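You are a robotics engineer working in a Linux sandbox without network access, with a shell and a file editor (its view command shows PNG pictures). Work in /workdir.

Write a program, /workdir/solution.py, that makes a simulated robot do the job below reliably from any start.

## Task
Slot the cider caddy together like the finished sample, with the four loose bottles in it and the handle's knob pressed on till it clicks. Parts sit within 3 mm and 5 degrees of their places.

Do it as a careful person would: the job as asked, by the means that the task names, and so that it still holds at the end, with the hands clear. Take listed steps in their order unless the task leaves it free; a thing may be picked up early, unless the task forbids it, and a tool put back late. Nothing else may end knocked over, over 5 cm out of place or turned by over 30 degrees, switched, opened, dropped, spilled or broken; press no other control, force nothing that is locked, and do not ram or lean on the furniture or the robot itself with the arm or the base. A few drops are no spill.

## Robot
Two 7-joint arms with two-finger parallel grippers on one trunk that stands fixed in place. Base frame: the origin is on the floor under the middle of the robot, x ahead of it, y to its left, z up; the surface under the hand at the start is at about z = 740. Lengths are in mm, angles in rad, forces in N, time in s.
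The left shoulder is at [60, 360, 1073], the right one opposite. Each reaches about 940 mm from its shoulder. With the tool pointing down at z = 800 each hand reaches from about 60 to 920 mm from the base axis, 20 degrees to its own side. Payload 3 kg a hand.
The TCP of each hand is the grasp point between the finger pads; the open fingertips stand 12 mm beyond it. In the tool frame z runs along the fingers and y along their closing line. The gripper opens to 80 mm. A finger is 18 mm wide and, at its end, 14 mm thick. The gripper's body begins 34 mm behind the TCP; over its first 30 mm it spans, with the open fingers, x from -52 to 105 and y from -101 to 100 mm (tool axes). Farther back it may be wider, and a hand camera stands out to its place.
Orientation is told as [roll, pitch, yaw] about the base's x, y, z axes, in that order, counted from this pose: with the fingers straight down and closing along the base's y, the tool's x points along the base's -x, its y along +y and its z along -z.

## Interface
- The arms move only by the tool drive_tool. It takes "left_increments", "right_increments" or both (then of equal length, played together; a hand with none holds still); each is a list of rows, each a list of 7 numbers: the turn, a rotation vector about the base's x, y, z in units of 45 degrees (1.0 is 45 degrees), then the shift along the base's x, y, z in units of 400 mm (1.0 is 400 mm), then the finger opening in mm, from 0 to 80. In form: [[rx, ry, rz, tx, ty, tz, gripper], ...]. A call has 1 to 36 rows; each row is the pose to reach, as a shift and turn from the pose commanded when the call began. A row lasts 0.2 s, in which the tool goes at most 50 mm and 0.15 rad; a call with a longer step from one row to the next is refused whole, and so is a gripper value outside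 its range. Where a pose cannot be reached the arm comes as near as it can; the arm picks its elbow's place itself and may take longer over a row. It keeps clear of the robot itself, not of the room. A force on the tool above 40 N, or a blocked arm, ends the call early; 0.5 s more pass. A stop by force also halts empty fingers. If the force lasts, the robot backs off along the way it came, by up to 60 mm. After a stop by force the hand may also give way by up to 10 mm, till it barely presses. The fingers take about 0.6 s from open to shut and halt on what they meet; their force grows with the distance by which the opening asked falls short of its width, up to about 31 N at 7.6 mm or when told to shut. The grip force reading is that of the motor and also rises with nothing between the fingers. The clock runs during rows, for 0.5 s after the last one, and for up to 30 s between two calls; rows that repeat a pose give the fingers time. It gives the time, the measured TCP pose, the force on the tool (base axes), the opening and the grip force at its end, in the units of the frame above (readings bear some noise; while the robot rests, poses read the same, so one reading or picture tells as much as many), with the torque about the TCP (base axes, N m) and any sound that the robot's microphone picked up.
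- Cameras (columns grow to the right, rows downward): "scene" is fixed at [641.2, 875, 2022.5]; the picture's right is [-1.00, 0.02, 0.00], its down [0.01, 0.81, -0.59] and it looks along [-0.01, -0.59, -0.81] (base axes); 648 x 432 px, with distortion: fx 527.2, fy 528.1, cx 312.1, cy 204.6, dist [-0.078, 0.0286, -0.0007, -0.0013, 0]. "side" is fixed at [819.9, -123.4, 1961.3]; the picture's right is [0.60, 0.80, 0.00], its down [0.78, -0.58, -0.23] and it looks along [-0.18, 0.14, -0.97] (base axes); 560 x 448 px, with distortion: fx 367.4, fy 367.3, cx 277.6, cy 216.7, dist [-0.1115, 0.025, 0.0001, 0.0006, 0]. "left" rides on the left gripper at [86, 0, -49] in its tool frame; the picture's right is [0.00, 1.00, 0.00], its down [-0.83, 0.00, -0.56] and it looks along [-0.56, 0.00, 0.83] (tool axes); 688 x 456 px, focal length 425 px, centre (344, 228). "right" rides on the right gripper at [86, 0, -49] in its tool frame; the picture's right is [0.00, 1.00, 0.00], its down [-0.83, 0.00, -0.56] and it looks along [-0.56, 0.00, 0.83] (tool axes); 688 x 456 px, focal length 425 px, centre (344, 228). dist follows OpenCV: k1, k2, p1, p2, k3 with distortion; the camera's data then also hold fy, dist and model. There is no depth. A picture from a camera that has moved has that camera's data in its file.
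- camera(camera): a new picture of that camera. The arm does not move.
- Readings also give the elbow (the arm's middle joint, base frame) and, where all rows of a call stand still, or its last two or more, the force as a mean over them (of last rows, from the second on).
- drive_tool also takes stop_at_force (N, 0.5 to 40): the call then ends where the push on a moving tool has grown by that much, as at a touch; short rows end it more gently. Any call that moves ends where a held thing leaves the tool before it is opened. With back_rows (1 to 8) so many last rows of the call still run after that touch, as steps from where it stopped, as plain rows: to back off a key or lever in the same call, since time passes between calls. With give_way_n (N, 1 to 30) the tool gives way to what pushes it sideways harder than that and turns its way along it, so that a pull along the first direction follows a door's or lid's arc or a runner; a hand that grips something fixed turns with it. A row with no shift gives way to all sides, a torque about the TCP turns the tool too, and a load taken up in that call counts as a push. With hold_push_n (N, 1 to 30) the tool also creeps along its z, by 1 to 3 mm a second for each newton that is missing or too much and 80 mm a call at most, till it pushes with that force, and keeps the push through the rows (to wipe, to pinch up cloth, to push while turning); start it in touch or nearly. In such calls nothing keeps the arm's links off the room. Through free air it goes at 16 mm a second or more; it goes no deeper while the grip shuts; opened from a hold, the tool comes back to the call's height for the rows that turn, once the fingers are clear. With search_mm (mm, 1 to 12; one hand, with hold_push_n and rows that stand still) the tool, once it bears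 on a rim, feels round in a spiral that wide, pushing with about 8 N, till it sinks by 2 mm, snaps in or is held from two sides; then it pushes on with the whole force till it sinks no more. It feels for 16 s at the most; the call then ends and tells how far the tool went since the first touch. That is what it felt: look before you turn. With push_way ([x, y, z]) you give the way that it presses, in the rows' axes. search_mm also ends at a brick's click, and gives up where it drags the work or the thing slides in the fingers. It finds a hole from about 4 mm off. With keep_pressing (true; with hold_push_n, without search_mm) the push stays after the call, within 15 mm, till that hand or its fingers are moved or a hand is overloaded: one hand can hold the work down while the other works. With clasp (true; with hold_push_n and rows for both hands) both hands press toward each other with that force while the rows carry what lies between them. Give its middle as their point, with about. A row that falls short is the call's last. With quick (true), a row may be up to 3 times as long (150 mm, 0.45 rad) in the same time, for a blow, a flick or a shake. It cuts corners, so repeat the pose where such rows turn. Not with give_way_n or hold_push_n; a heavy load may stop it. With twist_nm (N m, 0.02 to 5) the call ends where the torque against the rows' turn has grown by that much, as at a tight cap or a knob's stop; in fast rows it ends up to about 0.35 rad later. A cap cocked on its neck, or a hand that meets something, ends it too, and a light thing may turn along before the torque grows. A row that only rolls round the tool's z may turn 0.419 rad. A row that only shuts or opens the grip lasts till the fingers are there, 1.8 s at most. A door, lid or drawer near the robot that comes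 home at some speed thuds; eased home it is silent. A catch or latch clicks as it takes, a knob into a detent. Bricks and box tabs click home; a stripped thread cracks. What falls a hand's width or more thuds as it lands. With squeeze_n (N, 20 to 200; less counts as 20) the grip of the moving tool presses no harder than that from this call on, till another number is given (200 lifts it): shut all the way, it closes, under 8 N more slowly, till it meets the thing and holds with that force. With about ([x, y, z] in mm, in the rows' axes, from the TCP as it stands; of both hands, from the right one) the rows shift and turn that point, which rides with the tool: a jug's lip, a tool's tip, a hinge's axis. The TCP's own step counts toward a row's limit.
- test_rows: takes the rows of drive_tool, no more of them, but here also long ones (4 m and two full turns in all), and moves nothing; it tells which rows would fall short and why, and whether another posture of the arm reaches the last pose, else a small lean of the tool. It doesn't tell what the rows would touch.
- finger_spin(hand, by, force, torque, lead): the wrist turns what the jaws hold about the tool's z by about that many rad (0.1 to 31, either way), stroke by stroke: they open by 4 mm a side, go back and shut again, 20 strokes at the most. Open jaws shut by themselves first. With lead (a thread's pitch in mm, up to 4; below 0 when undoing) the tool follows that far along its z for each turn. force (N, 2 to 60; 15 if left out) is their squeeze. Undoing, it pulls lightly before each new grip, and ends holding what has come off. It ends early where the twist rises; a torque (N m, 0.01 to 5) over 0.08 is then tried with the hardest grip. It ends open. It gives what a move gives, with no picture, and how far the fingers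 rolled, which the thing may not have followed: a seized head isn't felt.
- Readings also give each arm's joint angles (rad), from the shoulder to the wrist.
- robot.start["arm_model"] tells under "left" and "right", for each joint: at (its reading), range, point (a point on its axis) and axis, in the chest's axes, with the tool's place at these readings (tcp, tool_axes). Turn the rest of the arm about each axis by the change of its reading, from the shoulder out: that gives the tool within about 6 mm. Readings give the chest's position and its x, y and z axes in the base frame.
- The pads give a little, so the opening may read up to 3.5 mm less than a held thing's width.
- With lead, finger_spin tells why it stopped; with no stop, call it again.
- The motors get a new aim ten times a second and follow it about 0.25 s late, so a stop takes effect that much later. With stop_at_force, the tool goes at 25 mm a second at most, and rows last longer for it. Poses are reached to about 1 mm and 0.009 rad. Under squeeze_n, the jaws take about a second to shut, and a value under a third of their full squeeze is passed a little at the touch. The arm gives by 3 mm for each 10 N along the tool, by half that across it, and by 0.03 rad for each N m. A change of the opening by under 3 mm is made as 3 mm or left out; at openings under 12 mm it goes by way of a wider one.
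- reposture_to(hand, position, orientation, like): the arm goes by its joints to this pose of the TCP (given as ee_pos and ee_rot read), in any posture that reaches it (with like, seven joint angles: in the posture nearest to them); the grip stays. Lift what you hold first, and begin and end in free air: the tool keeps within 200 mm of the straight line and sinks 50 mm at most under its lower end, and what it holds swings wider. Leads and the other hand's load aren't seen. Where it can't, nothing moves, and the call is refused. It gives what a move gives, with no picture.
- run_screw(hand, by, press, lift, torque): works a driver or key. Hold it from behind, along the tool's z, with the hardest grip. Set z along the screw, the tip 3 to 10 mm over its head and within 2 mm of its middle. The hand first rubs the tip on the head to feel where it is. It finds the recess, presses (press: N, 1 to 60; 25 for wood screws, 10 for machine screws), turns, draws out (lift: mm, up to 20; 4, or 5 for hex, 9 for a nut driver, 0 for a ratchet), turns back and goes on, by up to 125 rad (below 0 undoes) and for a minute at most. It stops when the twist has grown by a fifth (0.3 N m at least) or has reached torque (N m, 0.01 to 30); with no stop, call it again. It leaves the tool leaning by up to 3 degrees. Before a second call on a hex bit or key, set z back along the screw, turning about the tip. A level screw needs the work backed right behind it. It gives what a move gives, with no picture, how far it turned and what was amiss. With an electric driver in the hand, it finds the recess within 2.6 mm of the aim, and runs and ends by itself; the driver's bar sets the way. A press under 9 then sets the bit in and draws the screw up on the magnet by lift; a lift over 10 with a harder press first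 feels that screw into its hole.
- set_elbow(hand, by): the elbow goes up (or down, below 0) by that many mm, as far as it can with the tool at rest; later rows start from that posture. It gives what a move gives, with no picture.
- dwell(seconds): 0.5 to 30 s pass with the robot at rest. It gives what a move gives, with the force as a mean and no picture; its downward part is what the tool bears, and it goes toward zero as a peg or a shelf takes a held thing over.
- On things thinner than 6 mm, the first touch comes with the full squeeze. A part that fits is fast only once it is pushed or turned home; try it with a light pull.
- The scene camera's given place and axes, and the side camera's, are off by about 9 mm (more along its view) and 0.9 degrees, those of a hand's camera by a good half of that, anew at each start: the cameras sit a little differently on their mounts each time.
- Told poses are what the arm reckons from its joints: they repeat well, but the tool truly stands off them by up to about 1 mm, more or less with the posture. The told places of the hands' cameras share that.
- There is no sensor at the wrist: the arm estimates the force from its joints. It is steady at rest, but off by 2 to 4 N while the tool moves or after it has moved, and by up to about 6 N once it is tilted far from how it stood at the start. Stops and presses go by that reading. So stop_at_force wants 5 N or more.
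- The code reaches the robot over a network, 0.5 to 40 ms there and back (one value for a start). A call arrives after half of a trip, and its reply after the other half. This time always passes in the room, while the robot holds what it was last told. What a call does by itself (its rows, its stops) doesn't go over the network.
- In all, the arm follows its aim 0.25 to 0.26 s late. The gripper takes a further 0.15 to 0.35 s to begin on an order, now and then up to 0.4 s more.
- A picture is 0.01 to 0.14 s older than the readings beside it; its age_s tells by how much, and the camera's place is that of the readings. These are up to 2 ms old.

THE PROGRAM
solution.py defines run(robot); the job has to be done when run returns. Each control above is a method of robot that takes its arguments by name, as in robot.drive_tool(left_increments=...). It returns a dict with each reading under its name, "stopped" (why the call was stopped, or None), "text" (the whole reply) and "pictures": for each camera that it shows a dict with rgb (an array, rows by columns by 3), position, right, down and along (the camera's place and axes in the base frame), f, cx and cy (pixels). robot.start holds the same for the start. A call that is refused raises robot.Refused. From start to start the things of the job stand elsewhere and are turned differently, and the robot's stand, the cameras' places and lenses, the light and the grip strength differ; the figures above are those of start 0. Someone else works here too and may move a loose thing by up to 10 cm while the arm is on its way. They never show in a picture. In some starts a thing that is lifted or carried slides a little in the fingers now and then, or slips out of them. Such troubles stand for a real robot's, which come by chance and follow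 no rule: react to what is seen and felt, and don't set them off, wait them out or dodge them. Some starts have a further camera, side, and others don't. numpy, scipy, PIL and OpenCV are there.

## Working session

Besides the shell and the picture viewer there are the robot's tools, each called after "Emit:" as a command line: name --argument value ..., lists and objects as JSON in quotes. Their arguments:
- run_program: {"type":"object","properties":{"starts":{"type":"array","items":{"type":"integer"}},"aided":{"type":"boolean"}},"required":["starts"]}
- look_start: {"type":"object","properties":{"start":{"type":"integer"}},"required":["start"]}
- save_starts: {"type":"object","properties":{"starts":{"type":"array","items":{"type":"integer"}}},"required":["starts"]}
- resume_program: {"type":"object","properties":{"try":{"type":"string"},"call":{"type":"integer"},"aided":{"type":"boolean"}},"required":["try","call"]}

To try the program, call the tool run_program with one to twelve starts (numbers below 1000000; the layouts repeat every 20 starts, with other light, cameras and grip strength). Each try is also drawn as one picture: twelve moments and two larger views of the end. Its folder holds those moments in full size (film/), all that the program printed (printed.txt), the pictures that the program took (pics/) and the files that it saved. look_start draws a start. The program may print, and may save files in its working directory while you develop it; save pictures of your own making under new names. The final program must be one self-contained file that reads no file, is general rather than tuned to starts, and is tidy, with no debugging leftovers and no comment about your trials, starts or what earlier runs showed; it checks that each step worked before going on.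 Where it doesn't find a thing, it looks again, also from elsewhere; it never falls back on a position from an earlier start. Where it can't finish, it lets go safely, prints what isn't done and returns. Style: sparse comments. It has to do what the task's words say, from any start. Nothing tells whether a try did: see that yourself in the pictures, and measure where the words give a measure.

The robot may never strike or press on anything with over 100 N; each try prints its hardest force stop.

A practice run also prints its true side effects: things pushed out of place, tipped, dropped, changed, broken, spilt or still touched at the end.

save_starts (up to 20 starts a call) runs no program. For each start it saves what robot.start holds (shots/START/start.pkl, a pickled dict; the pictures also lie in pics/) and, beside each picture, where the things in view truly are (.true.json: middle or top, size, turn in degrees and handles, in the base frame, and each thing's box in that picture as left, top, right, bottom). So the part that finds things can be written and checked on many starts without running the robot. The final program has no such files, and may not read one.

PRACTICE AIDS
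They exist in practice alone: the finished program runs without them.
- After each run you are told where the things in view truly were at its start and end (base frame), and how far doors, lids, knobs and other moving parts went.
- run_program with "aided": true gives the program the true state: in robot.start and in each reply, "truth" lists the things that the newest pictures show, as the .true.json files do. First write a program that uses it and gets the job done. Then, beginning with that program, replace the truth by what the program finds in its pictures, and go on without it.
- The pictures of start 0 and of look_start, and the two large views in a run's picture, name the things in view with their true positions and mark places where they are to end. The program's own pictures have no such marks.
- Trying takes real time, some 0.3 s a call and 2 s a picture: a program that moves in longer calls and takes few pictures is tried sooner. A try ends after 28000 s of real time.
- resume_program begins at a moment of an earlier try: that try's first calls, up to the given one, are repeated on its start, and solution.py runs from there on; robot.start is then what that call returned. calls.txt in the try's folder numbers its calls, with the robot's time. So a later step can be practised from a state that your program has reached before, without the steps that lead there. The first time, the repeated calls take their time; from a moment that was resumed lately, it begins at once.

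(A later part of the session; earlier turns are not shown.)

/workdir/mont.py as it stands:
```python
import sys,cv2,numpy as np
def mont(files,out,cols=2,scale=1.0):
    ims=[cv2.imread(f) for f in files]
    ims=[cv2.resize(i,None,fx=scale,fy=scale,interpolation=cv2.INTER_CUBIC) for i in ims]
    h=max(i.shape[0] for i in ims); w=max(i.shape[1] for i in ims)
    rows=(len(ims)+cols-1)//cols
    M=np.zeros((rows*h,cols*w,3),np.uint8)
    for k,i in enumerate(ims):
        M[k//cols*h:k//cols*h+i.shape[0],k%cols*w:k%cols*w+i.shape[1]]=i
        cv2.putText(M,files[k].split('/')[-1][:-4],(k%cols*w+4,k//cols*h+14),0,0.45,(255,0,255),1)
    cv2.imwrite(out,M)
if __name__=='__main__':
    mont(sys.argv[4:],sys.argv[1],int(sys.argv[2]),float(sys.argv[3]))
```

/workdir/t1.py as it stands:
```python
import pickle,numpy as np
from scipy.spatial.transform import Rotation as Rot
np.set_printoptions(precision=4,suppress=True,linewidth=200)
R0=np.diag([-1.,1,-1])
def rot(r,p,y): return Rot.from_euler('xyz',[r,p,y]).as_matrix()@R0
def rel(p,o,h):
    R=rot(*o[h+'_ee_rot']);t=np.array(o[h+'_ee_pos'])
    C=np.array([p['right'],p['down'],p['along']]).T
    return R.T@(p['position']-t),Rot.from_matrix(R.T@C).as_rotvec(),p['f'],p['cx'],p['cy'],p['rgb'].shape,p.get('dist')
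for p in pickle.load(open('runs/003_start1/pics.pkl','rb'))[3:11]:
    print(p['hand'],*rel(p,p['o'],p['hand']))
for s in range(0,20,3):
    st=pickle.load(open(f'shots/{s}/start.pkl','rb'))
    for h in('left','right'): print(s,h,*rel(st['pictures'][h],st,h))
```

View /workdir/v/a.png

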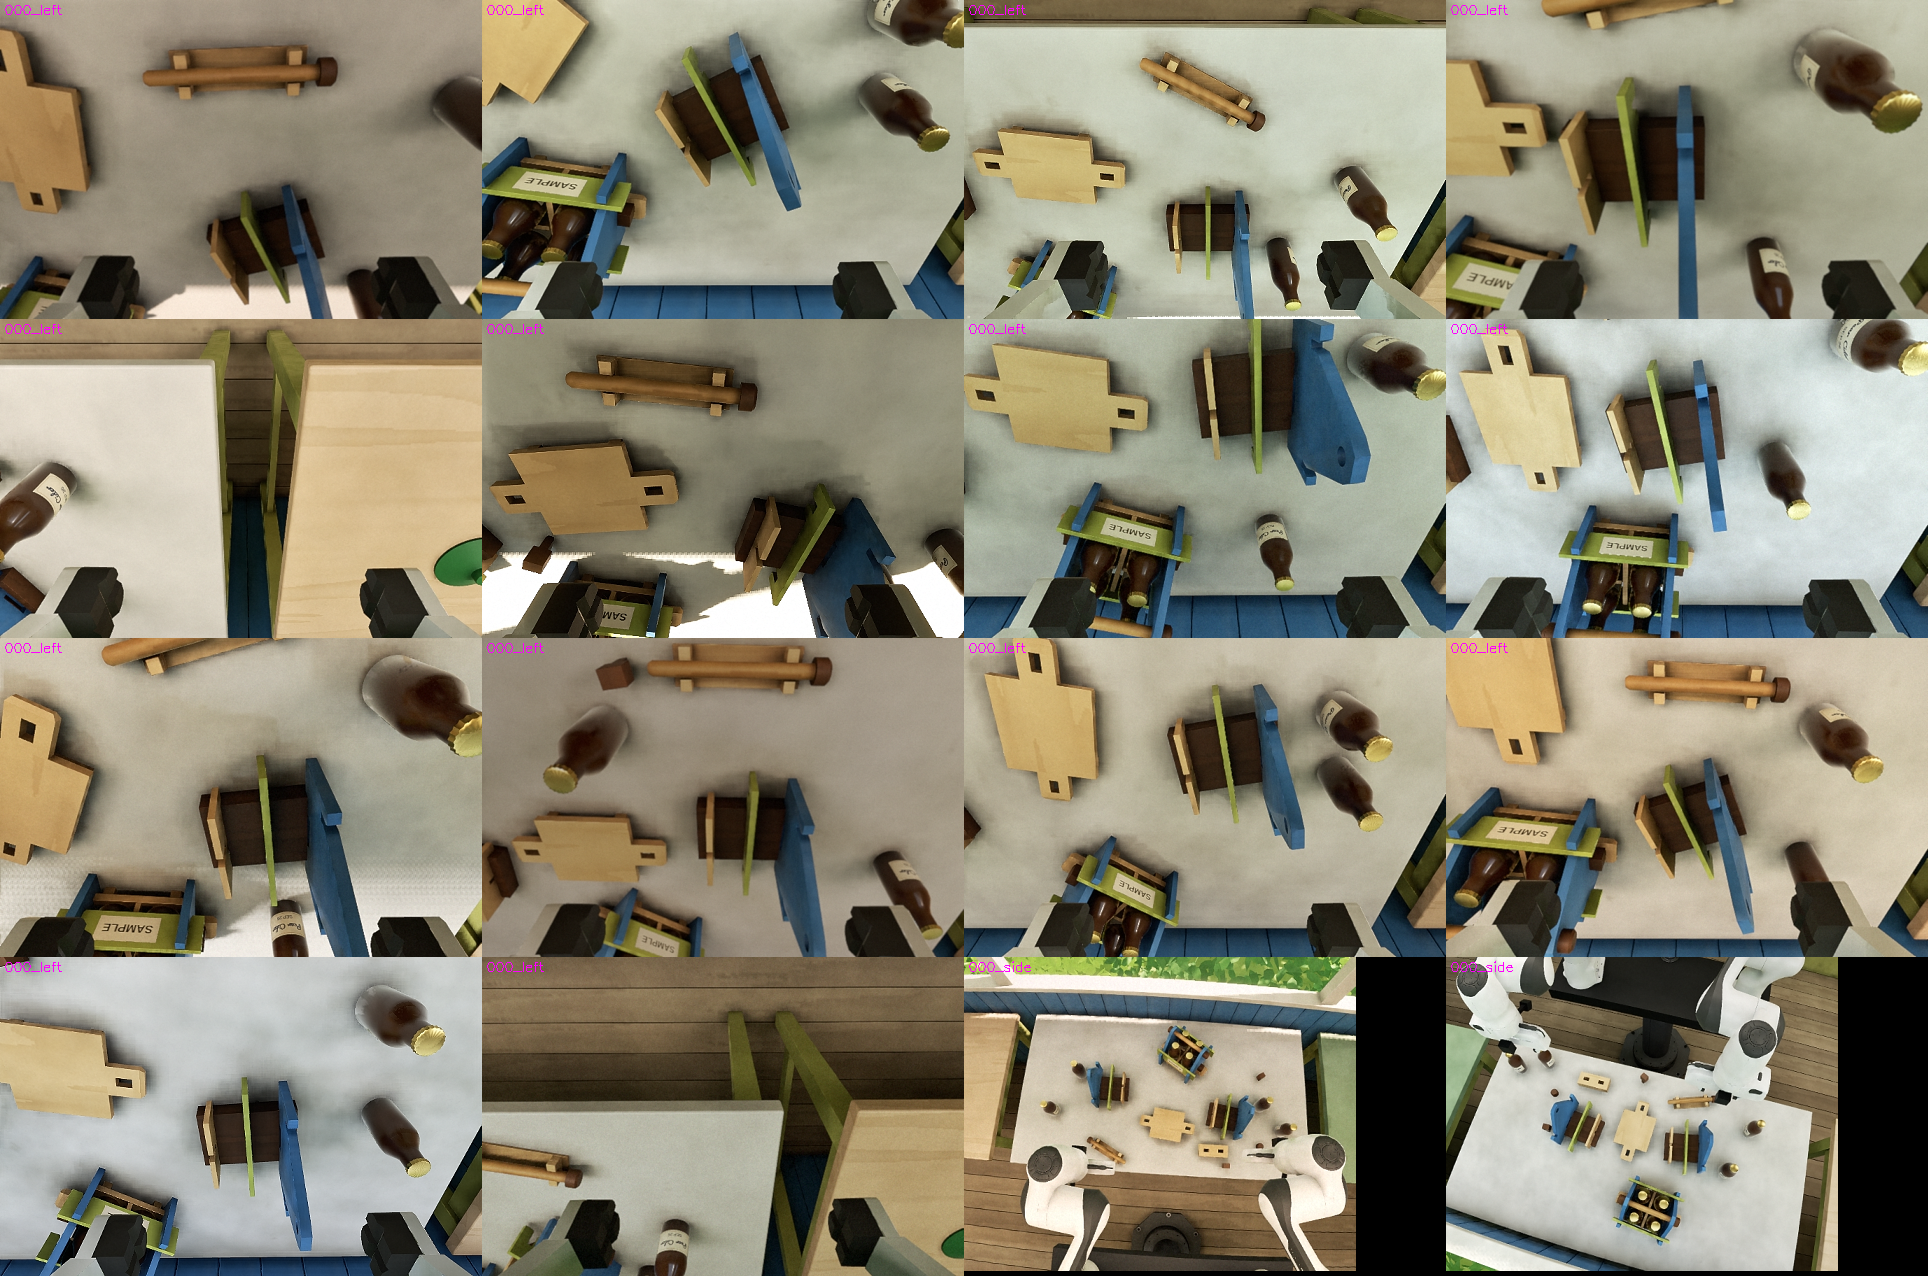

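```bash
cd /workdir; sed -i 's/^for p in pickle.load.*/print(pickle.load(open("runs\/003_start1\/pics.pkl","rb"))[3]["o"])\nfor p in []:/; s/range(0,20,3)/range(20)/' t1.py; python3 t1.py | cut -c1-150
```

```text
{'stopped': None, 'taken': ''}
0 left [ 85.9     0.024 -47.9  ] [-0.4659 -0.4689  1.5174] 424.6 344.0 228.0 (456, 688, 3) None
0 right [ 84.9004  -0.1302 -48.2   ] [-0.4667 -0.4689  1.5194] 424.6 344.0 228.0 (456, 688, 3) None
1 left [ 86.1  -0.2 -48. ] [-0.4703 -0.4674  1.5213] 424.6 344.0 228.0 (456, 688, 3) None
1 right [ 86.0018  -0.828  -48.5   ] [-0.4697 -0.4674  1.5209] 424.6 344.0 228.0 (456, 688, 3) None
2 left [ 86.1043   0.0724 -47.9723] [-0.467  -0.467   1.5197] 424.6 344.0 228.0 (456, 688, 3) None
2 right [ 86.4986   0.773  -48.3   ] [-0.4676 -0.4676  1.5187] 424.6 344.0 228.0 (456, 688, 3) None
3 left [ 86.096   -0.2    -47.9279] [-0.4683 -0.468   1.5193] 424.6 344.0 228.0 (456, 688, 3) None
3 right [ 85.6033   0.7546 -48.4986] [-0.4676 -0.4678  1.5176] 424.6 344.0 228.0 (456, 688, 3) None
4 left [ 86.1   0.  -48.3] [-0.4683 -0.4683  1.5176] 424.6 344.0 228.0 (456, 688, 3) None
4 right [ 83.9   0.4 -46.3] [-0.4694 -0.4693  1.5178] 424.6 344.0 228.0 (456, 688, 3) None
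5 left [ 86.      0.072 -47.4  ] [-0.4686 -0.469   1.5203] 424.6 344.0 228.0 (456, 688, 3) None
5 right [ 85.4986   0.771  -48.5   ] [-0.4691 -0.4688  1.5204] 424.6 344.0 228.0 (456, 688, 3) None
6 left [ 86.2004   0.2238 -48.0996] [-0.4669 -0.4689  1.5208] 424.6 344.0 228.0 (456, 688, 3) None
6 right [ 86.2  -1.  -48.1] [-0.4679 -0.4686  1.5204] 424.6 344.0 228.0 (456, 688, 3) None
7 left [ 85.9002  -0.1238 -47.7998] [-0.4667 -0.4679  1.5216] 424.6 344.0 228.0 (456, 688, 3) None
7 right [ 86.7055   0.8296 -48.3753] [-0.466  -0.4671  1.5209] 424.6 344.0 228.0 (456, 688, 3) None
8 left [ 85.2  -0.3 -46.6] [-0.4671 -0.4666  1.5195] 424.6 344.0 228.0 (456, 688, 3) None
8 right [ 85.1566   0.1588 -48.3557] [-0.4676 -0.4669  1.5188] 424.6 344.0 228.0 (456, 688, 3) None
9 left [ 86.1002  -0.1139 -47.7   ] [-0.467  -0.4683  1.5191] 424.6 344.0 228.0 (456, 688, 3) None
9 right [ 86.5982   0.9732 -48.2   ] [-0.4675 -0.4679  1.5204] 424.6 344.0 228.0 (456, 688, 3) None
10 left [ 85.9  -0.1 -48. ] [-0.4661 -0.4671  1.5198] 424.6 344.0 228.0 (456, 688, 3) None
10 right [ 86.999  -0.574 -48.1  ] [-0.4663 -0.4683  1.5191] 424.6 344.0 228.0 (456, 688, 3) None
11 left [ 85.7   0.3 -48.1] [-0.4704 -0.4672  1.5183] 424.6 344.0 228.0 (456, 688, 3) None
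11 right [ 85.5   0.4 -48.6] [-0.4698 -0.4682  1.5192] 424.6 344.0 228.0 (456, 688, 3) None
12 left [ 85.9      0.1962 -48.0997] [-0.4665 -0.4684  1.5179] 424.6 344.0 228.0 (456, 688, 3) None
12 right [ 85.6   0.9 -48.3] [-0.4672 -0.4676  1.5182] 424.6 344.0 228.0 (456, 688, 3) None
13 left [ 86.1043  -0.0235 -47.9724] [-0.468  -0.4672  1.5192] 424.6 344.0 228.0 (456, 688, 3) None
13 right [ 86.4023   0.2489 -48.5735] [-0.467  -0.4674  1.519 ] 424.6 344.0 228.0 (456, 688, 3) None
14 left [ 85.848    0.1    -47.9142] [-0.4658 -0.4677  1.5205] 424.6 344.0 228.0 (456, 688, 3) None
14 right [ 85.0993   0.7851 -48.4   ] [-0.4679 -0.4677  1.521 ] 424.6 344.0 228.0 (456, 688, 3) None
15 left [ 85.9   0.1 -48.2] [-0.4674 -0.468   1.5184] 424.6 344.0 228.0 (456, 688, 3) None
15 right [ 85.7   0.5 -48.6] [-0.467  -0.467   1.5181] 424.6 344.0 228.0 (456, 688, 3) None
16 left [ 86.1  -0.1 -48.3] [-0.4706 -0.4674  1.52  ] 424.6 344.0 228.0 (456, 688, 3) None
16 right [ 86.4  -0.5 -48.4] [-0.4713 -0.4674  1.5206] 424.6 344.0 228.0 (456, 688, 3) None
17 left [ 86.   -0.3 -47.9] [-0.4689 -0.4681  1.5173] 424.6 344.0 228.0 (456, 688, 3) None
17 right [ 86.5   0.7 -48.4] [-0.4689 -0.4683  1.5177] 424.6 344.0 228.0 (456, 688, 3) None
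18 left [ 85.9   0.1 -48.2] [-0.4666 -0.4665  1.5194] 424.6 344.0 228.0 (456, 688, 3) None
18 right [ 84.9523  -0.4272 -48.5842] [-0.4676 -0.4666  1.5197] 424.6 344.0 228.0 (456, 688, 3) None
19 left [ 83.6906   0.1095 -45.233 ] [-0.4699 -0.4672  1.5189] 424.6 344.0 228.0 (456, 688, 3) None
19 right [ 86.7   0.5 -48.5] [-0.4688 -0.4668  1.5185] 424.6 344.0 228.0 (456, 688, 3) None
```

```bash
mkdir -p /workdir/src; cd /workdir
cat > src/a_geometry.py <<'E'
"""Slots the cider caddy together with two arms, guided by the hand cameras."""
import itertools

import cv2
import numpy as np
from scipy import ndimage
from scipy.spatial.transform import Rotation

TABLE = 740.0
X, Y, Z = np.eye(3)
DOWN = np.diag([-1.0, 1.0, -1.0])
rad = np.radians
norm = np.linalg.norm


# ---------------------------------------------------------------- poses

def pose(p=(0, 0, 0), R=None):
    T = np.eye(4)
    T[:3, 3] = p
    if R is not None:
        T[:3, :3] = R
    return T


def turn(v):
    return cv2.Rodrigues(np.asarray(v, float))[0]


def turn_of(R):
    return Rotation.from_matrix(R[:3, :3]).as_rotvec()


def spin(axis, degrees):
    return pose(R=turn(axis * rad(degrees)))


def at(x=0.0, y=0.0, z=0.0, yaw=0.0):
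    return pose((x, y, z), turn(Z * rad(yaw)))


def inv(T):
    return pose(-T[:3, :3].T @ T[:3, 3], T[:3, :3].T)


def apply(T, points):
    return np.asarray(points, float) @ T[:3, :3].T + T[:3, 3]


def shifted(T, by):
    return pose(T[:3, 3] + by, T[:3, :3])


def nudged(T, step):
    return T @ pose(step[:3], turn(step[3:]))


def step_between(A, B):
    D = inv(A) @ B
    return np.r_[D[:3, 3], turn_of(D)]


def gap(A, B):
    step = step_between(A, B)
    return norm(step[:3]), np.degrees(norm(step[3:]))


def blend(A, B, share):
    R = turn(share * turn_of(B[:3, :3] @ A[:3, :3].T)) @ A[:3, :3]
    return pose(A[:3, 3] + share * (B[:3, 3] - A[:3, 3]), R)


def heading(T):
    return np.degrees(np.arctan2(T[1, 0], T[0, 0]))


def unit(v):
    return v / np.maximum(norm(v, axis=-1, keepdims=True), 1e-9)


def wrap(degrees, period=360):
    return (degrees + period / 2) % period - period / 2


# ---------------------------------------------------------------- solids

class Outline:
    """Signed distance to a polygon with holes, from a raster."""
    CELL, RIM = 0.25, 12.0

    def __init__(self, loops):
        self.low = loops[0].min(0) - self.RIM
        self.high = loops[0].max(0) + self.RIM
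        size = ((self.high - self.low) / self.CELL).astype(int) + 2
        solid = np.zeros(size[::-1], np.uint8)
        for k, loop in enumerate(loops):
            corners = np.round((loop - self.low) / self.CELL * 16).astype(np.int32)
            cv2.fillPoly(solid, [corners], int(k == 0), shift=4)
        outer, inner = (cv2.distanceTransform(m, cv2.DIST_L2, cv2.DIST_MASK_PRECISE) for m in (1 - solid, solid))
        self.field = np.where(solid, 1 - inner, outer) * self.CELL

    def distance(self, u, v):
        cu, cv = np.clip(u, self.low[0], self.high[0]), np.clip(v, self.low[1], self.high[1])
        d = self.field[((cv - self.low[1]) / self.CELL + 0.5).astype(int), ((cu - self.low[0]) / self.CELL + 0.5).astype(int)]
        out = np.hypot(u - cu, v - cv)
        return np.where(out > 0, np.maximum(np.hypot(d, out), out + self.RIM), d)


def oriented(loop, sign):
    loop = np.array(loop, float)
    area = np.sum(loop[:, 0] * np.roll(loop[:, 1], -1) - loop[:, 1] * np.roll(loop[:, 0], -1))
    return loop if area * sign > 0 else loop[::-1]


class Prism:
    """A polygon with holes, drawn out along one axis."""

    def __init__(self, colour, outline, axis, low, high, holes=()):
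        self.colour, self.axis, self.low, self.high = colour, axis, low, high
        self.uv = [k for k in range(3) if k != axis]
        loops = [oriented(outline, 1)] + [oriented(h, -1) for h in holes]
        self.outline = Outline(loops)
        self.edges = []
        w = np.eye(3)[axis]
        for loop in loops:
            corners = np.zeros((len(loop), 3))
            corners[:, self.uv] = loop
            side = np.roll(loop, -1, 0) - loop
            normals = np.zeros_like(corners)
            normals[:, self.uv] = unit(side[:, ::-1] * [1, -1])
            for k, (a, b) in enumerate(zip(corners, np.roll(corners, -1, 0))):
                self.edges += [(a + low * w, b + low * w, normals[k], -w), (a + high * w, b + high * w, normals[k], w),
                               (a + low * w, a + high * w, normals[k], normals[k - 1])]

    def distance(self, p):
        flat = self.outline.distance(p[..., self.uv[0]], p[..., self.uv[1]])
        deep = np.abs(p[..., self.axis] - (self.low + self.high) / 2) - (self.high - self.low) / 2
        return np.minimum(np.maximum(flat, deep), 0) + np.hypot(np.maximum(flat, 0), np.maximum(deep, 0))


class Lathe:
    """A profile of (radius, height) turned about z."""
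    SIDES = 32

    def __init__(self, colour, profile):
        self.colour = colour
        profile = np.array(profile, float)
        self.outline = Outline([np.r_[profile, profile[::-1] * [-1, 1]]])
        side = np.diff(profile, axis=0)
        normals = unit(side[:, ::-1] * [1, -1])
        step = 2 * np.pi / self.SIDES

        def round_(q, k):
            return np.array([q[0] * np.cos(k * step), q[0] * np.sin(k * step), q[1]])

        self.edges = []
        for k, j in itertools.product(range(self.SIDES), range(1, len(profile) - 1)):
            self.edges.append((round_(profile[j], k), round_(profile[j], k + 1),
                               round_(normals[j - 1], k + 0.5), round_(normals[j], k + 0.5)))
            if abs(normals[j][0]) > 0.1:
                self.edges.append((round_(profile[j], k), round_(profile[j + 1], k),
                                   round_(normals[j], k - 0.5), round_(normals[j], k + 0.5)))

    def distance(self, p):
        return self.outline.distance(np.hypot(p[..., 0], p[..., 1]), p[..., 2])


def rectangle(u0, u1, v0, v1):
    return [(u0, v0), (u1, v0), (u1, v1), (u0, v1)]


def circle(u, v, radius):
    return [(u + radius * np.cos(a), v + radius * np.sin(a)) for a in np.arange(24) * np.pi / 12]


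def mirrored(half):
    return half + [(-u, v) for u, v in half[::-1]]


def block(colour, x, y, z):
    return Prism(colour, rectangle(*x, *y), 2, *z)


class Shape:
    """Solids that move as one, with points along their edges and over their faces."""

    def __init__(self, name, solids, pitch=3.0):
        self.name, self.solids = name, solids
        rows = []
        for solid in solids:
            for a, b, n1, n2 in solid.edges:
                count = max(1, int(norm(b - a) / pitch))
                rows += [np.r_[a + (b - a) * (k + 0.5) / count, unit(b - a), n1, n2, solid.colour] for k in range(count)]
        rows = np.array(rows)
        self.low, self.high = rows[:, :3].min(0), rows[:, :3].max(0)
        self.middle, self.radius = (self.low + self.high) / 2, norm(self.high - self.low) / 2
        rows = rows[self.distance(rows[:, :3] + 0.5 * unit(rows[:, 6:9] + rows[:, 9:12])) > 0.1]
        self.points, self.tangents, self.n1, self.n2 = (rows[:, k:k + 3] for k in (0, 3, 6, 9))
        self.colours = rows[:, 12].astype(int)
        self.crease = np.sum(self.n1 * self.n2, 1) < 0.8
        self.hull = self.points[np.unique(np.round(self.points / 6), axis=0, return_index=True)[1]]

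    def distance(self, p):
        return np.min([solid.distance(p) for solid in self.solids], 0)

    def entry(self, eye, points, short=1.0):
        """Share of the way from the eye to each point at which this shape is met; inf where it is not."""
        way = points - eye
        length = norm(way, axis=1)
        with np.errstate(divide="ignore", invalid="ignore"):
            t0, t1 = (self.low - 0.2 - eye) / way, (self.high + 0.2 - eye) / way
        t = np.maximum(np.minimum(t0, t1).max(1), 0)
        last = np.minimum(np.maximum(t0, t1).min(1), 1 - short / length)
        found = np.full(len(points), np.inf)
        live = np.flatnonzero(t < last)
        for _ in range(60):
            if not len(live):
                break
            d = self.distance(eye + way[live] * t[live, None])
            met = d < -0.2
            found[live[met]] = t[live[met]]
            t[live] += np.maximum(d + 0.3, 0.8) / length[live]
            live = live[~met & (t[live] < last[live])]
        return found
E
cat > rect.py <<'E'
import sys,pickle,cv2,numpy as np
sys.path.insert(0,'src')
from a_geometry import *
def cam(p): return pose(p['position'],np.array([p['right'],p['down'],p['along']]).T)
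def proj(p,P,D=np.eye(4)):
    q=apply(inv(cam(p)@D),P);return q[...,:2]/q[...,2:]*p['f']+[p['cx']-.5,p['cy']-.5]
def rect(p,T,ua,va,ur,vr,S=4,D=np.eye(4),w=(0,0,0)):
    u=np.arange(ur[0],ur[1],1/S);v=np.arange(vr[1],vr[0],-1/S)
    P=u[None,:,None]*ua+v[:,None,None]*va+w
    q=proj(p,apply(T,P),D).astype(np.float32)
    im=cv2.remap(p['rgb'][...,::-1].copy(),q[...,0],q[...,1],cv2.INTER_CUBIC)
    im=(255*(im/255.)**.7).astype(np.uint8)
    for a in range(int(np.ceil(ur[0]/10))*10,int(ur[1]),10):
        x=int(round((a-ur[0])*S));im[::4,x]=(255,0,255);cv2.putText(im,str(a),(x,12),0,.35,(0,0,255))
    for b in range(int(np.ceil(vr[0]/10))*10+10,int(vr[1]),10):
        y=int(round((vr[1]-b)*S));im[y,::4]=(255,0,255);cv2.putText(im,str(b),(0,y),0,.35,(0,0,255))
    return im
if __name__=='__main__':
    P=pickle.load(open('runs/002_start0/pics.pkl','rb'))
    a=rect(P[4],at(581,-5,740,31),X,Y,(-125,125),(-75,75),w=(0,0,28))
    b=rect(P[9],at(736,282,748,16),X,Z,(-100,100),(-10,215),w=(0,6,0))
    M=np.zeros((900,1800,3),np.uint8);M[:600,:1000]=a;M[:,1000:]=b
    cv2.imwrite('v/a.png',M)
E
python3 rect.py
```

```text
(no output)
```

View /workdir/v/a.png

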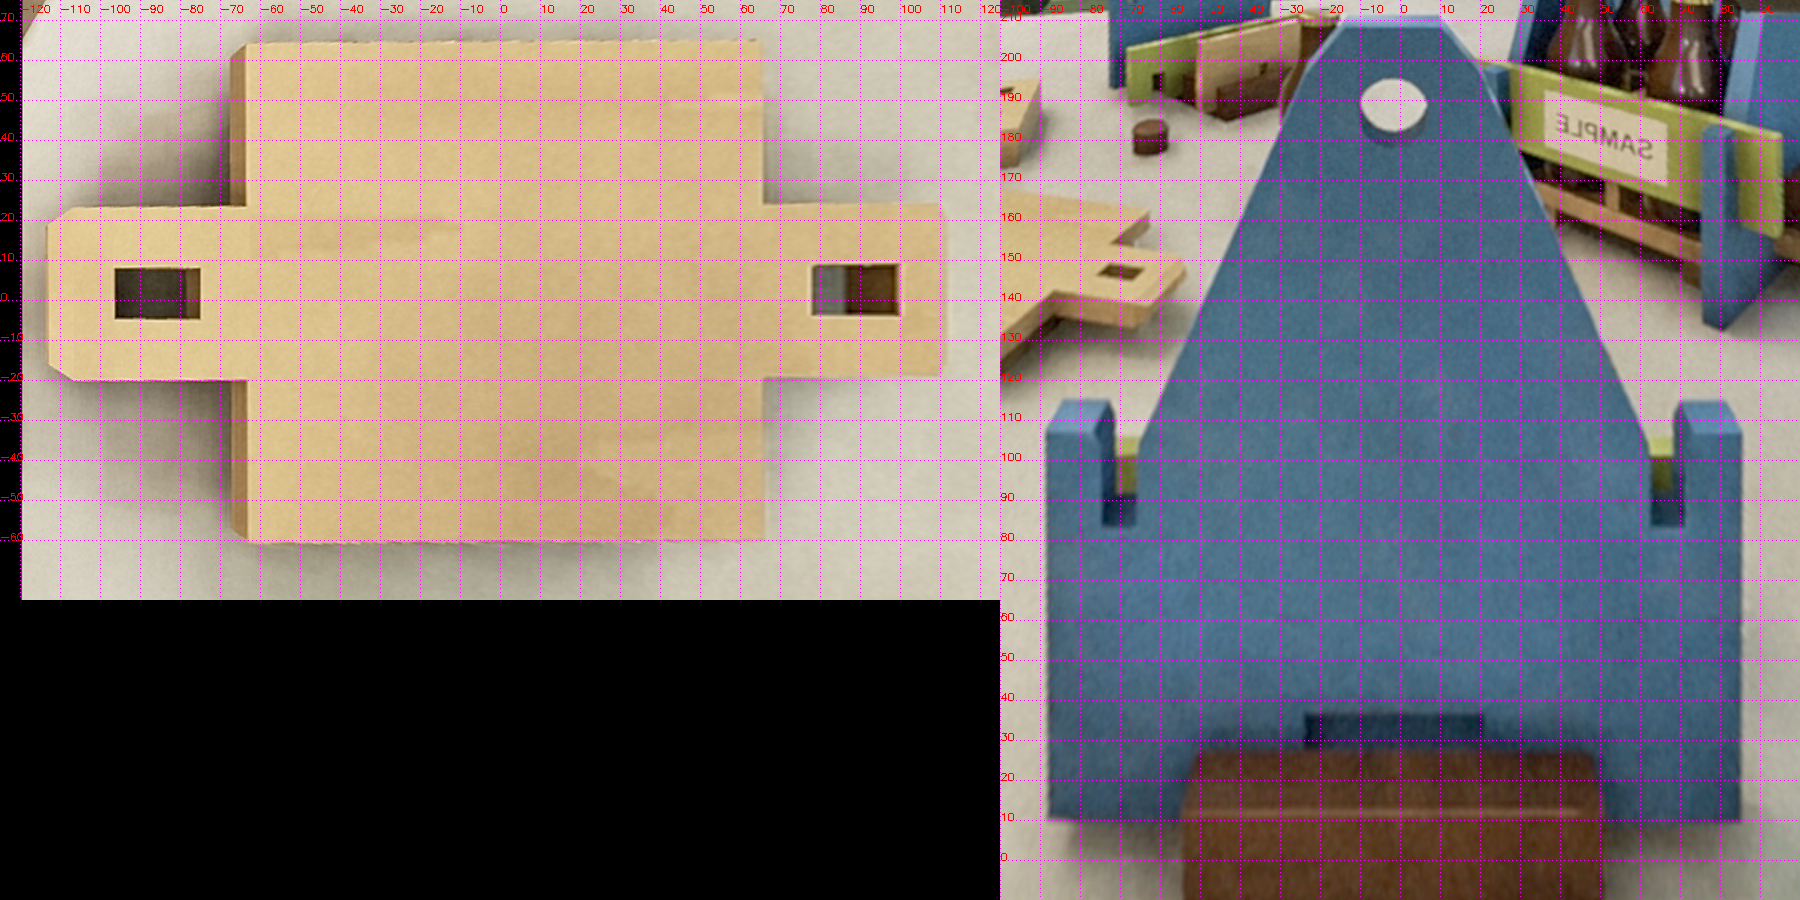

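```bash
cd /workdir; cat > src/b_parts.py <<'E'


# ---------------------------------------------------------------- the kit (origins: middle of the foot)

GREY, WOOD, BLUE, GREEN, BROWN, GOLD, BLACK = range(7)
SHOULDER, BOARD_TOP = 65.0, 28.0
END_X, PEG_X, RAIL_Y, RAIL_Z, HOLE_Z, CELL = 71.0, 89.0, 70.0, 50.0, 180.0, 34.0


def make_floor():
    half = [(110, -22), (110, 22), (SHOULDER, 22), (SHOULDER, 64)]
    outline = [(SHOULDER, -64), (SHOULDER, -22)] + half
    holes = [rectangle(s * 78, s * 100, -6.6, 6.6) for s in (1, -1)]
    solids = [Prism(WOOD, mirrored(outline), 2, 16, BOARD_TOP, holes)]
    for s in (1, -1):
        solids.append(block(WOOD, (s * 43, s * 59), (-60, 60), (0, 16)))
        solids.append(Prism(WOOD, [(s * 110, -22), (s * 116, -18), (s * 116, 18), (s * 110, 22)], 2, 18, 26))
    return Shape("floor", solids)


def make_end():
    half = [(88, 0), (88, 100), (77, 100), (74.6, 96), (74.6, 75), (65.4, 75), (65.4, 96), (24, 190), (15, 202)]
    return Shape("end", [Prism(BLUE, mirrored(half), 1, -6, 6, [rectangle(-23, 23, 15, 29), circle(0, HOLE_Z, 9)])])


def make_rail():
    half = [(64, 0), (64, 25), (78, 25), (78, 0), (98, 0), (98, 50)]
    return Shape("rail", [Prism(GREEN, mirrored(half), 1, -4, 4)])


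def make_divider(name, flip):
    half = [(63, 0), (63, 60), (7, 60), (4.6, 56), (4.6, 30)]
    return Shape(name, [Prism(WOOD, [(u, 60 - v if flip else v) for u, v in mirrored(half)], 1, -4, 4)])


def make_peg():
    half = [(4, 0), (6, 5), (6, 28), (13, 28), (13, 52)]
    return Shape("peg", [Prism(BROWN, mirrored(half), 1, -10, 10)], 2.0)


def make_rack():
    walls = [(-75, -59.5), (-50.5, -4.5), (4.5, 48.5), (61.5, 75)]
    return Shape("rack", [block(BROWN, (-50, 50), (-75, 75), (0, 8))] + [block(BROWN, (-50, 50), w, (8, 28)) for w in walls])


def make_rest():
    posts = [block(WOOD, (x - 6, x + 6), (s * 8, s * 20), (6, 25)) for x in (-55, 55) for s in (1, -1)]
    return Shape("rest", [block(WOOD, (-70, 70), (-22, 22), (0, 6))] + posts)


FLOOR, END, RAIL, PEG, RACK, REST = make_floor(), make_end(), make_rail(), make_peg(), make_rack(), make_rest()
LOWER, UPPER = make_divider("lower divider", False), make_divider("upper divider", True)
HOLDER = Shape("holder", [Prism(WOOD, rectangle(-60, 60, -25, 25), 2, 0, 30,
                                [rectangle(x - 11, x + 11, -6.6, 6.6) for x in (-30, 30)])])
KNOB = Shape("knob", [Lathe(BROWN, [(0, 0), (14, 0), (14, 18), (11, 21), (0, 21)])], 2.0)
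HANDLE = Shape("handle", [Lathe(BROWN, [(0, 0), (11, 0), (14, 3), (14, 14), (0, 14)]),
                          Lathe(WOOD, [(0, 14), (8, 14), (8, 182), (5, 187), (0, 187)])], 2.5)
BOTTLE = Shape("bottle", [Lathe(BROWN, [(0, 0), (24, 0), (26, 3), (26, 72), (23, 84), (16, 98), (12.5, 110), (12, 126), (0, 126)]),
                          Lathe(GOLD, [(0, 126), (14, 126), (13.5, 132), (0, 132)])])
E
cat > src/c_vision.py <<'E'


# ---------------------------------------------------------------- seeing

class Thing:
    def __init__(self, shape, T):
        self.shape, self.T, self.name = shape, T, shape.name

    @property
    def p(self):
        return self.T[:3, 3]

    @property
    def middle(self):
        return apply(self.T, self.shape.middle)

    def distance(self, points):
        return self.shape.distance(apply(inv(self.T), points))


def fingers(tool, width):
    return [Thing(FINGER, tool @ at(yaw=yaw) @ at(y=width / 2)) for yaw in (0, 180)]


class Mount:
    """How a camera truly sits against its told place."""

    def __init__(self):
        self.T = np.eye(4)


class View:
    def __init__(self, picture, mount, tool=None, width=80.0):
        self.rgb = picture["rgb"].astype(np.float32)
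        self.smooth = cv2.GaussianBlur(self.rgb, (0, 0), 0.6)
        self.told = pose(picture["position"], Rotation.from_matrix(
            np.array([picture["right"], picture["down"], picture["along"]]).T).as_matrix())
        self.mount, self.slack, self.tool = mount, np.eye(4), tool
        self.f = np.array([picture["f"], picture.get("fy", picture["f"])])
        self.centre = np.array([picture["cx"], picture["cy"]]) - 0.5
        self.size = np.array(self.rgb.shape[1::-1])
        self.fingers = [] if tool is None else fingers(tool, width)
        self.classes = classify(self.smooth)

    @property
    def T(self):
        return self.told @ self.mount.T @ self.slack

    def project(self, points):
        q = apply(inv(self.T), points)
        return q[..., :2] / np.maximum(q[..., 2:], 1.0) * self.f + self.centre

    def rays(self, pixels):
        flat = (np.asarray(pixels, float) - self.centre) / self.f
        return np.concatenate([flat, np.ones_like(flat[..., :1])], -1) @ self.T[:3, :3].T

    def inside(self, pixels, rim=2):
        return np.all((pixels > rim) & (pixels < self.size - 1 - rim), -1)

    def first(self, points, things, short=1.0):
        """For each point the index of the nearest thing in front of it, or -1."""
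        eye = self.T[:3, 3]
        best, index = np.full(len(points), np.inf), np.full(len(points), -1)
        length = norm(points - eye, axis=1)
        ways = (points - eye) / length[:, None]
        for k, thing in enumerate(things):
            to = thing.middle - eye
            near = np.flatnonzero((norm(np.cross(ways, to), axis=1) < thing.shape.radius) & (ways @ to - thing.shape.radius < length))
            if len(near):
                back = inv(thing.T)
                t = thing.shape.entry(apply(back, eye), apply(back, points[near]), short)
                closer = t < best[near]
                best[near[closer]], index[near[closer]] = t[closer], k
        return index


def sample(image, pixels):
    flat = pixels.reshape(-1, 2).astype(np.float32)
    padded = np.resize(flat, (-(-len(flat) // 256), 256, 2))
    layers = [cv2.remap(np.ascontiguousarray(image[..., k:k + 4]), padded, None, cv2.INTER_LINEAR,
                        borderMode=cv2.BORDER_REPLICATE).reshape(padded.size // 2, -1) for k in range(0, image.shape[2], 4)]
    return np.hstack(layers)[:len(flat)].reshape(*pixels.shape[:-1], -1)


class Edges:
    """The edge points of a thing that a view should show, and where the picture has them."""

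    def __init__(self, view, thing, others, reach):
        shape, self.view, self.thing = thing.shape, view, thing
        eye = apply(inv(thing.T), view.T[:3, 3])
        ways = unit(eye - shape.points)
        face1, face2 = np.sum(ways * shape.n1, 1), np.sum(ways * shape.n2, 1)
        rim = (face1 > 0) != (face2 > 0)
        world = apply(thing.T, shape.points)
        pixels = view.project(world)
        ahead = (world - view.T[:3, 3]) @ view.T[:3, 2] > 30
        index = np.flatnonzero((rim | (shape.crease & (np.minimum(face1, face2) > 0.1))) & ahead & view.inside(pixels, 4))
        if len(index):
            lifted = shape.points[index] + 0.4 * unit(shape.n1[index] + shape.n2[index])
            index = index[view.first(apply(thing.T, lifted), [thing] + others + view.fingers) < 0]
        along = view.project(apply(thing.T, shape.points[index] + 0.5 * shape.tangents[index])) - pixels[index]
        keep = norm(along, axis=1) > 0.1
        index, along = index[keep], unit(along[keep])
        self.index, self.points, self.count = index, shape.points[index], len(index)
        self.rim = rim[index]
        if not self.count:
            self.normals, self.targets, self.weights = np.zeros((0, 2)), np.zeros((0, 2)), np.zeros(0)
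            return
        pixels, normals = pixels[index], along[:, ::-1] * [1, -1]
        outward = view.project(apply(thing.T, self.points + 0.5 * (shape.n1 + shape.n2)[index])) - pixels
        normals *= np.where(np.sum(outward * normals, 1) < 0, -1, 1)[:, None]
        self.normals = normals
        self.match(pixels, along, shape.colours[index], reach)

    def match(self, pixels, along, colours, reach):
        offsets = np.arange(-reach - 3, reach + 3.1, 0.5)
        line = pixels[:, None] + offsets[:, None] * self.normals[:, None]
        profile = np.mean([sample(self.view.smooth, line + k * along[:, None]) for k in (-1.5, 0, 1.5)], 0)
        rows = np.arange(self.count)
        own = sample(self.view.classes, line)[rows, :, colours]
        slope = norm(profile[:, 2:] - profile[:, :-2], axis=2)
        level = np.sqrt(profile[:, 6:-6].mean(2) / 128 + 0.15)
        left, here, right = slope[:, 4:-6], slope[:, 5:-5], slope[:, 6:-4]
        inner, outer = np.maximum(own[:, 1:-11], own[:, 3:-9]), own[:, 11:-1]
        likely = np.where(self.rim[:, None], (0.03 + inner) * (1.3 - outer), 0.03 + np.minimum(inner, outer))
        strength = np.minimum(here / level, 25) * likely * ((here >= left) & (here > right))
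        offsets = offsets[6:-6]
        pick = np.argmax(strength * np.exp(-0.5 * (offsets / (0.7 * reach)) ** 2), 1)
        a, b, c = left[rows, pick], here[rows, pick], right[rows, pick]
        offset = offsets[pick] + 0.25 * np.clip((a - c) / np.minimum(a - 2 * b + c, -1e-6), -1, 1)
        self.targets = pixels + offset[:, None] * self.normals
        self.weights = np.clip((strength[rows, pick] - 2.0) / 8, 0, 1) * np.where(self.rim, 1.0, 0.5)

    def residuals(self):
        return np.sum((self.view.project(apply(self.thing.T, self.points)) - self.targets) * self.normals, 1)

    def slopes(self):
        """How the residuals change with a step of the thing and with a step of the camera."""
        to_camera = inv(self.view.T) @ self.thing.T
        q = apply(to_camera, self.points)
        n = self.normals * self.view.f
        g = np.c_[n, -np.sum(n * q[:, :2], 1) / q[:, 2]] / q[:, 2:]
        local = g @ to_camera[:3, :3]
        return np.c_[local, np.cross(self.points, local)], -np.c_[g, np.cross(q, g)]


def spread(shift, tilt=None, z=None, yaw=None):
    degrees = [tilt, tilt, tilt if yaw is None else yaw]
    return np.r_[shift, shift, shift if z is None else z, rad(degrees)]


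def fit(free, views, others=(), reaches=(8, 5, 3, 2), mounts=None, slack=None):
    """Moves the things in free (thing: spread of its pose) till their edges lie on those of the views.

    Returns for each thing the share of its outline that was found and the number of outline points.
    """
    blocks = [(thing, "T", s) for thing, s in free.items()]
    blocks += [(mount, "T", s) for mount, s in (mounts or {}).items()]
    blocks += [(view, "slack", slack) for view in views if slack is not None]
    place = {id(owner): slice(6 * k, 6 * k + 6) for k, (owner, _, _) in enumerate(blocks)}
    begin = [getattr(owner, key).copy() if key == "T" else np.eye(4) for owner, key, _ in blocks]
    stiffness = np.concatenate([s for _, _, s in blocks]) ** -2.0
    scene = list(free) + [o for o in others if o not in free]
    for reach in reaches:
        sets = [Edges(view, thing, [o for o in scene if o is not thing], reach) for view in views for thing in free]
        sets = [e for e in sets if e.count]
        for scale in (0.5 * reach, 0.3 * reach, max(0.15 * reach, 0.5)):
            H = np.diag(stiffness)
            b = stiffness * np.concatenate([step_between(T, getattr(o, key)) for T, (o, key, _) in zip(begin, blocks)])
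            for e in sets:
                r = e.residuals()
                w = e.weights / (1 + (r / scale) ** 2) ** 2 / max(scale, 1.0) ** 2
                by_thing, by_camera = e.slopes()
                parts = [(place[id(o)], J) for o, J in ((e.thing, by_thing), (e.view.mount, by_camera), (e.view, by_camera)) if id(o) in place]
                for i, Ji in parts:
                    b[i] += Ji.T @ (w * r)
                    for j, Jj in parts:
                        H[i, j] += Ji.T @ (w[:, None] * Jj)
            step = -np.linalg.solve(H, b)
            for owner, key, _ in blocks:
                setattr(owner, key, nudged(getattr(owner, key), step[place[id(owner)]]))
    quality = {}
    for thing in free:
        found = [((np.abs(e.residuals()) < 1.2) & (e.weights > 0.1))[e.rim] for e in sets if e.thing is thing]
        found = np.concatenate(found) if found else np.zeros(0)
        quality[thing] = (found.mean() if len(found) else 0.0, len(found))
    return quality
E
cat >> src/b_parts.py <<'E'
FINGER = Shape("finger", [Prism(BLACK, [(-4, 16), (20, 16), (30, -15), (36, -40), (-4, -40)], 0, -14, 14)])
E
cat > src/c0_colour.py <<'E'


def classify(rgb):
    """For each pixel how well it suits each colour of the kit, with the table taken as grey."""
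    logs = np.log(rgb + 6)
    red, blue = logs[..., 0] - logs[..., 1], logs[..., 2] - logs[..., 1]
    out=np.ones(rgb.shape[:2]+(7,),np.float32)*0.5
    return out
E
cat > dev.py <<'E'
import sys,os,glob,json,pickle,time
_src=''.join(open(f).read() for f in sorted(glob.glob('/workdir/src/*.py')))
open('/tmp/built.py','w').write(_src)
exec(compile(_src,'/tmp/built.py','exec'))
np.set_printoptions(precision=2,suppress=True,linewidth=200)
CAM0=pose((86,0,-48.2),turn([-0.468,-0.468,1.5193]))
def toolof(p): return pose(p['position'],np.array([p['right'],p['down'],p['along']]).T)@inv(CAM0)
def truth_things(tr):
    out=[]
    for x in tr:
        n=x['name'];c=x['centre'];T=at(c[0],c[1],x['foot_top_z'][0],x['yaw'])
        if n=='caddy floor': out.append(Thing(FLOOR,T))
        elif n=='caddy end': out.append(Thing(END,T))
        elif n=='caddy rail':
            out.append(Thing(RAIL,T))
            out.append(Thing(RACK,at(c[0],c[1],740,x['yaw']+(0 if c[1]>[y for y in tr if y['name']=='caddy floor'][0]['centre'][1] else 180))))
        elif n=='caddy divider': out.append(Thing(UPPER if x['tilt']>90 else LOWER,T))
        elif n=='locking peg': out.append(Thing(PEG,T))
        elif n=='pear cider bottle': out.append(Thing(BOTTLE,T))
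        elif n=='handle knob': out.append(Thing(KNOB,T))
        elif n=='key holder': out.append(Thing(HOLDER,T))
        elif n=='caddy handle':
            out.append(Thing(HANDLE,at(*c,x['yaw'])@spin(X,90)@at(z=-93.5)))
            out.append(Thing(REST,at(c[0],c[1],740,x['yaw']-90)))
    return out
def truth(s): return truth_things(json.load(open(f'/workdir/shots/{s}/pics/000_scene.true.json'))['things'])
def overlay(view,things,S=2,reach=3,crop=None):
    im=cv2.resize(view.rgb[...,::-1].astype(np.uint8),None,fx=S,fy=S,interpolation=cv2.INTER_CUBIC)
    for t in things:
        e=Edges(view,t,[o for o in things if o is not t],reach)
        if not e.count: continue
        r=e.residuals()
        for q,a,w in zip(view.project(apply(t.T,e.points)),r,e.weights):
            cv2.circle(im,tuple(int(v) for v in (q+.5)*S*4-2),4,(0,255,0) if abs(a)<1.2 and w>.1 else (0,0,255),-1,cv2.LINE_AA,2)
    return im
def tile(ims,out,cols):
    h=max(i.shape[0] for i in ims); w=max(i.shape[1] for i in ims)
    M=np.zeros((-(-len(ims)//cols)*h,cols*w,3),np.uint8)
    for k,i in enumerate(ims): M[k//cols*h:k//cols*h+i.shape[0],k%cols*w:k%cols*w+i.shape[1]]=i
    cv2.imwrite(out,M)
E
cat > t2.py <<'E'
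from dev import *
t0=time.time()
P=pickle.load(open('runs/002_start0/pics.pkl','rb'))
st=pickle.load(open('shots/0/start.pkl','rb'))
M={'left':Mount(),'right':Mount()}
V=[View(p,M['right' if k<9 else 'left'],toolof(p)) for k,p in enumerate(P)]+[View(st['pictures'][h],M[h],toolof(st['pictures'][h])) for h in M]
V=V[4:]
th=truth(0)
free={t:spread(.5,.05,.1,.5) for t in th if t.name in('floor','end','rail','lower divider','upper divider','holder')}
q=fit(free,V,th,reaches=(20,14,10,6,4,3,2),mounts={m:spread(5,.6) for m in M.values()},slack=spread(.5,.1))
print(time.time()-t0)
for t,v in q.items(): print(t.name,v,t.p,heading(t.T))
for h,m in M.items(): print(h,m.T[:3,3],np.degrees(turn_of(m.T)))
for v in V: print(v.slack[:3,3],np.degrees(turn_of(v.slack)))
tile([overlay(V[k],th,1.4) for k in (0,3,5,7)],'v/a.png',2)
E
python3 t2.py
```

```text
2.4444220066070557
floor (np.float64(0.8687196110210696), 1851) [581.21  -5.26 740.  ] 31.00358012726949
lower divider (np.float64(0.9587912087912088), 364) [766.89 175.78 747.95] 16.064814788680618
upper divider (np.float64(0.9809885931558935), 263) [ 762.01 -266.05  747.97] -29.169994599210362
end (np.float64(0.80788675429727), 989) [736.32 281.78 748.02] 16.08314024412856
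rail (np.float64(0.8239130434782609), 460) [751.57 228.75 748.01] 16.124853515127175
end (np.float64(0.8075170842824602), 878) [ 708.28 -362.15  748.03] -29.20559863664239
rail (np.float64(0.9226190476190477), 336) [ 735.08 -314.04  748.03] -29.160567402894348
holder (np.float64(0.988313856427379), 599) [ 550.1  -239.96  739.98] -89.97901257063009
left [ 1.43 -1.97  2.39] [ 0.67 -0.01  0.02]
right [-2.17 -0.28 -5.47] [ 0.08 -0.22  0.13]
[0.41 0.15 0.11] [-0.    0.05  0.05]
[0.45 0.08 0.08] [-0.06  0.1  -0.03]
[-0.5  -0.21  0.09] [ 0.03 -0.09 -0.01]
[-0.63  0.16  0.36] [ 0.01 -0.04 -0.06]
[-0.05  0.05 -0.42] [-0.03  0.01  0.03]
[-0.02  0.01 -0.32] [ 0.08  0.09 -0.01]
[-0.57  0.45  0.54] [-0.09 -0.14 -0.02]
[ 0.54 -0.35  0.06] [0.06 0.05 0.04]
[ 0.07 -0.14 -0.25] [-0.04  0.01 -0.01]
[ 0.29 -0.25 -0.28] [ 0.06 -0.04  0.01]
```

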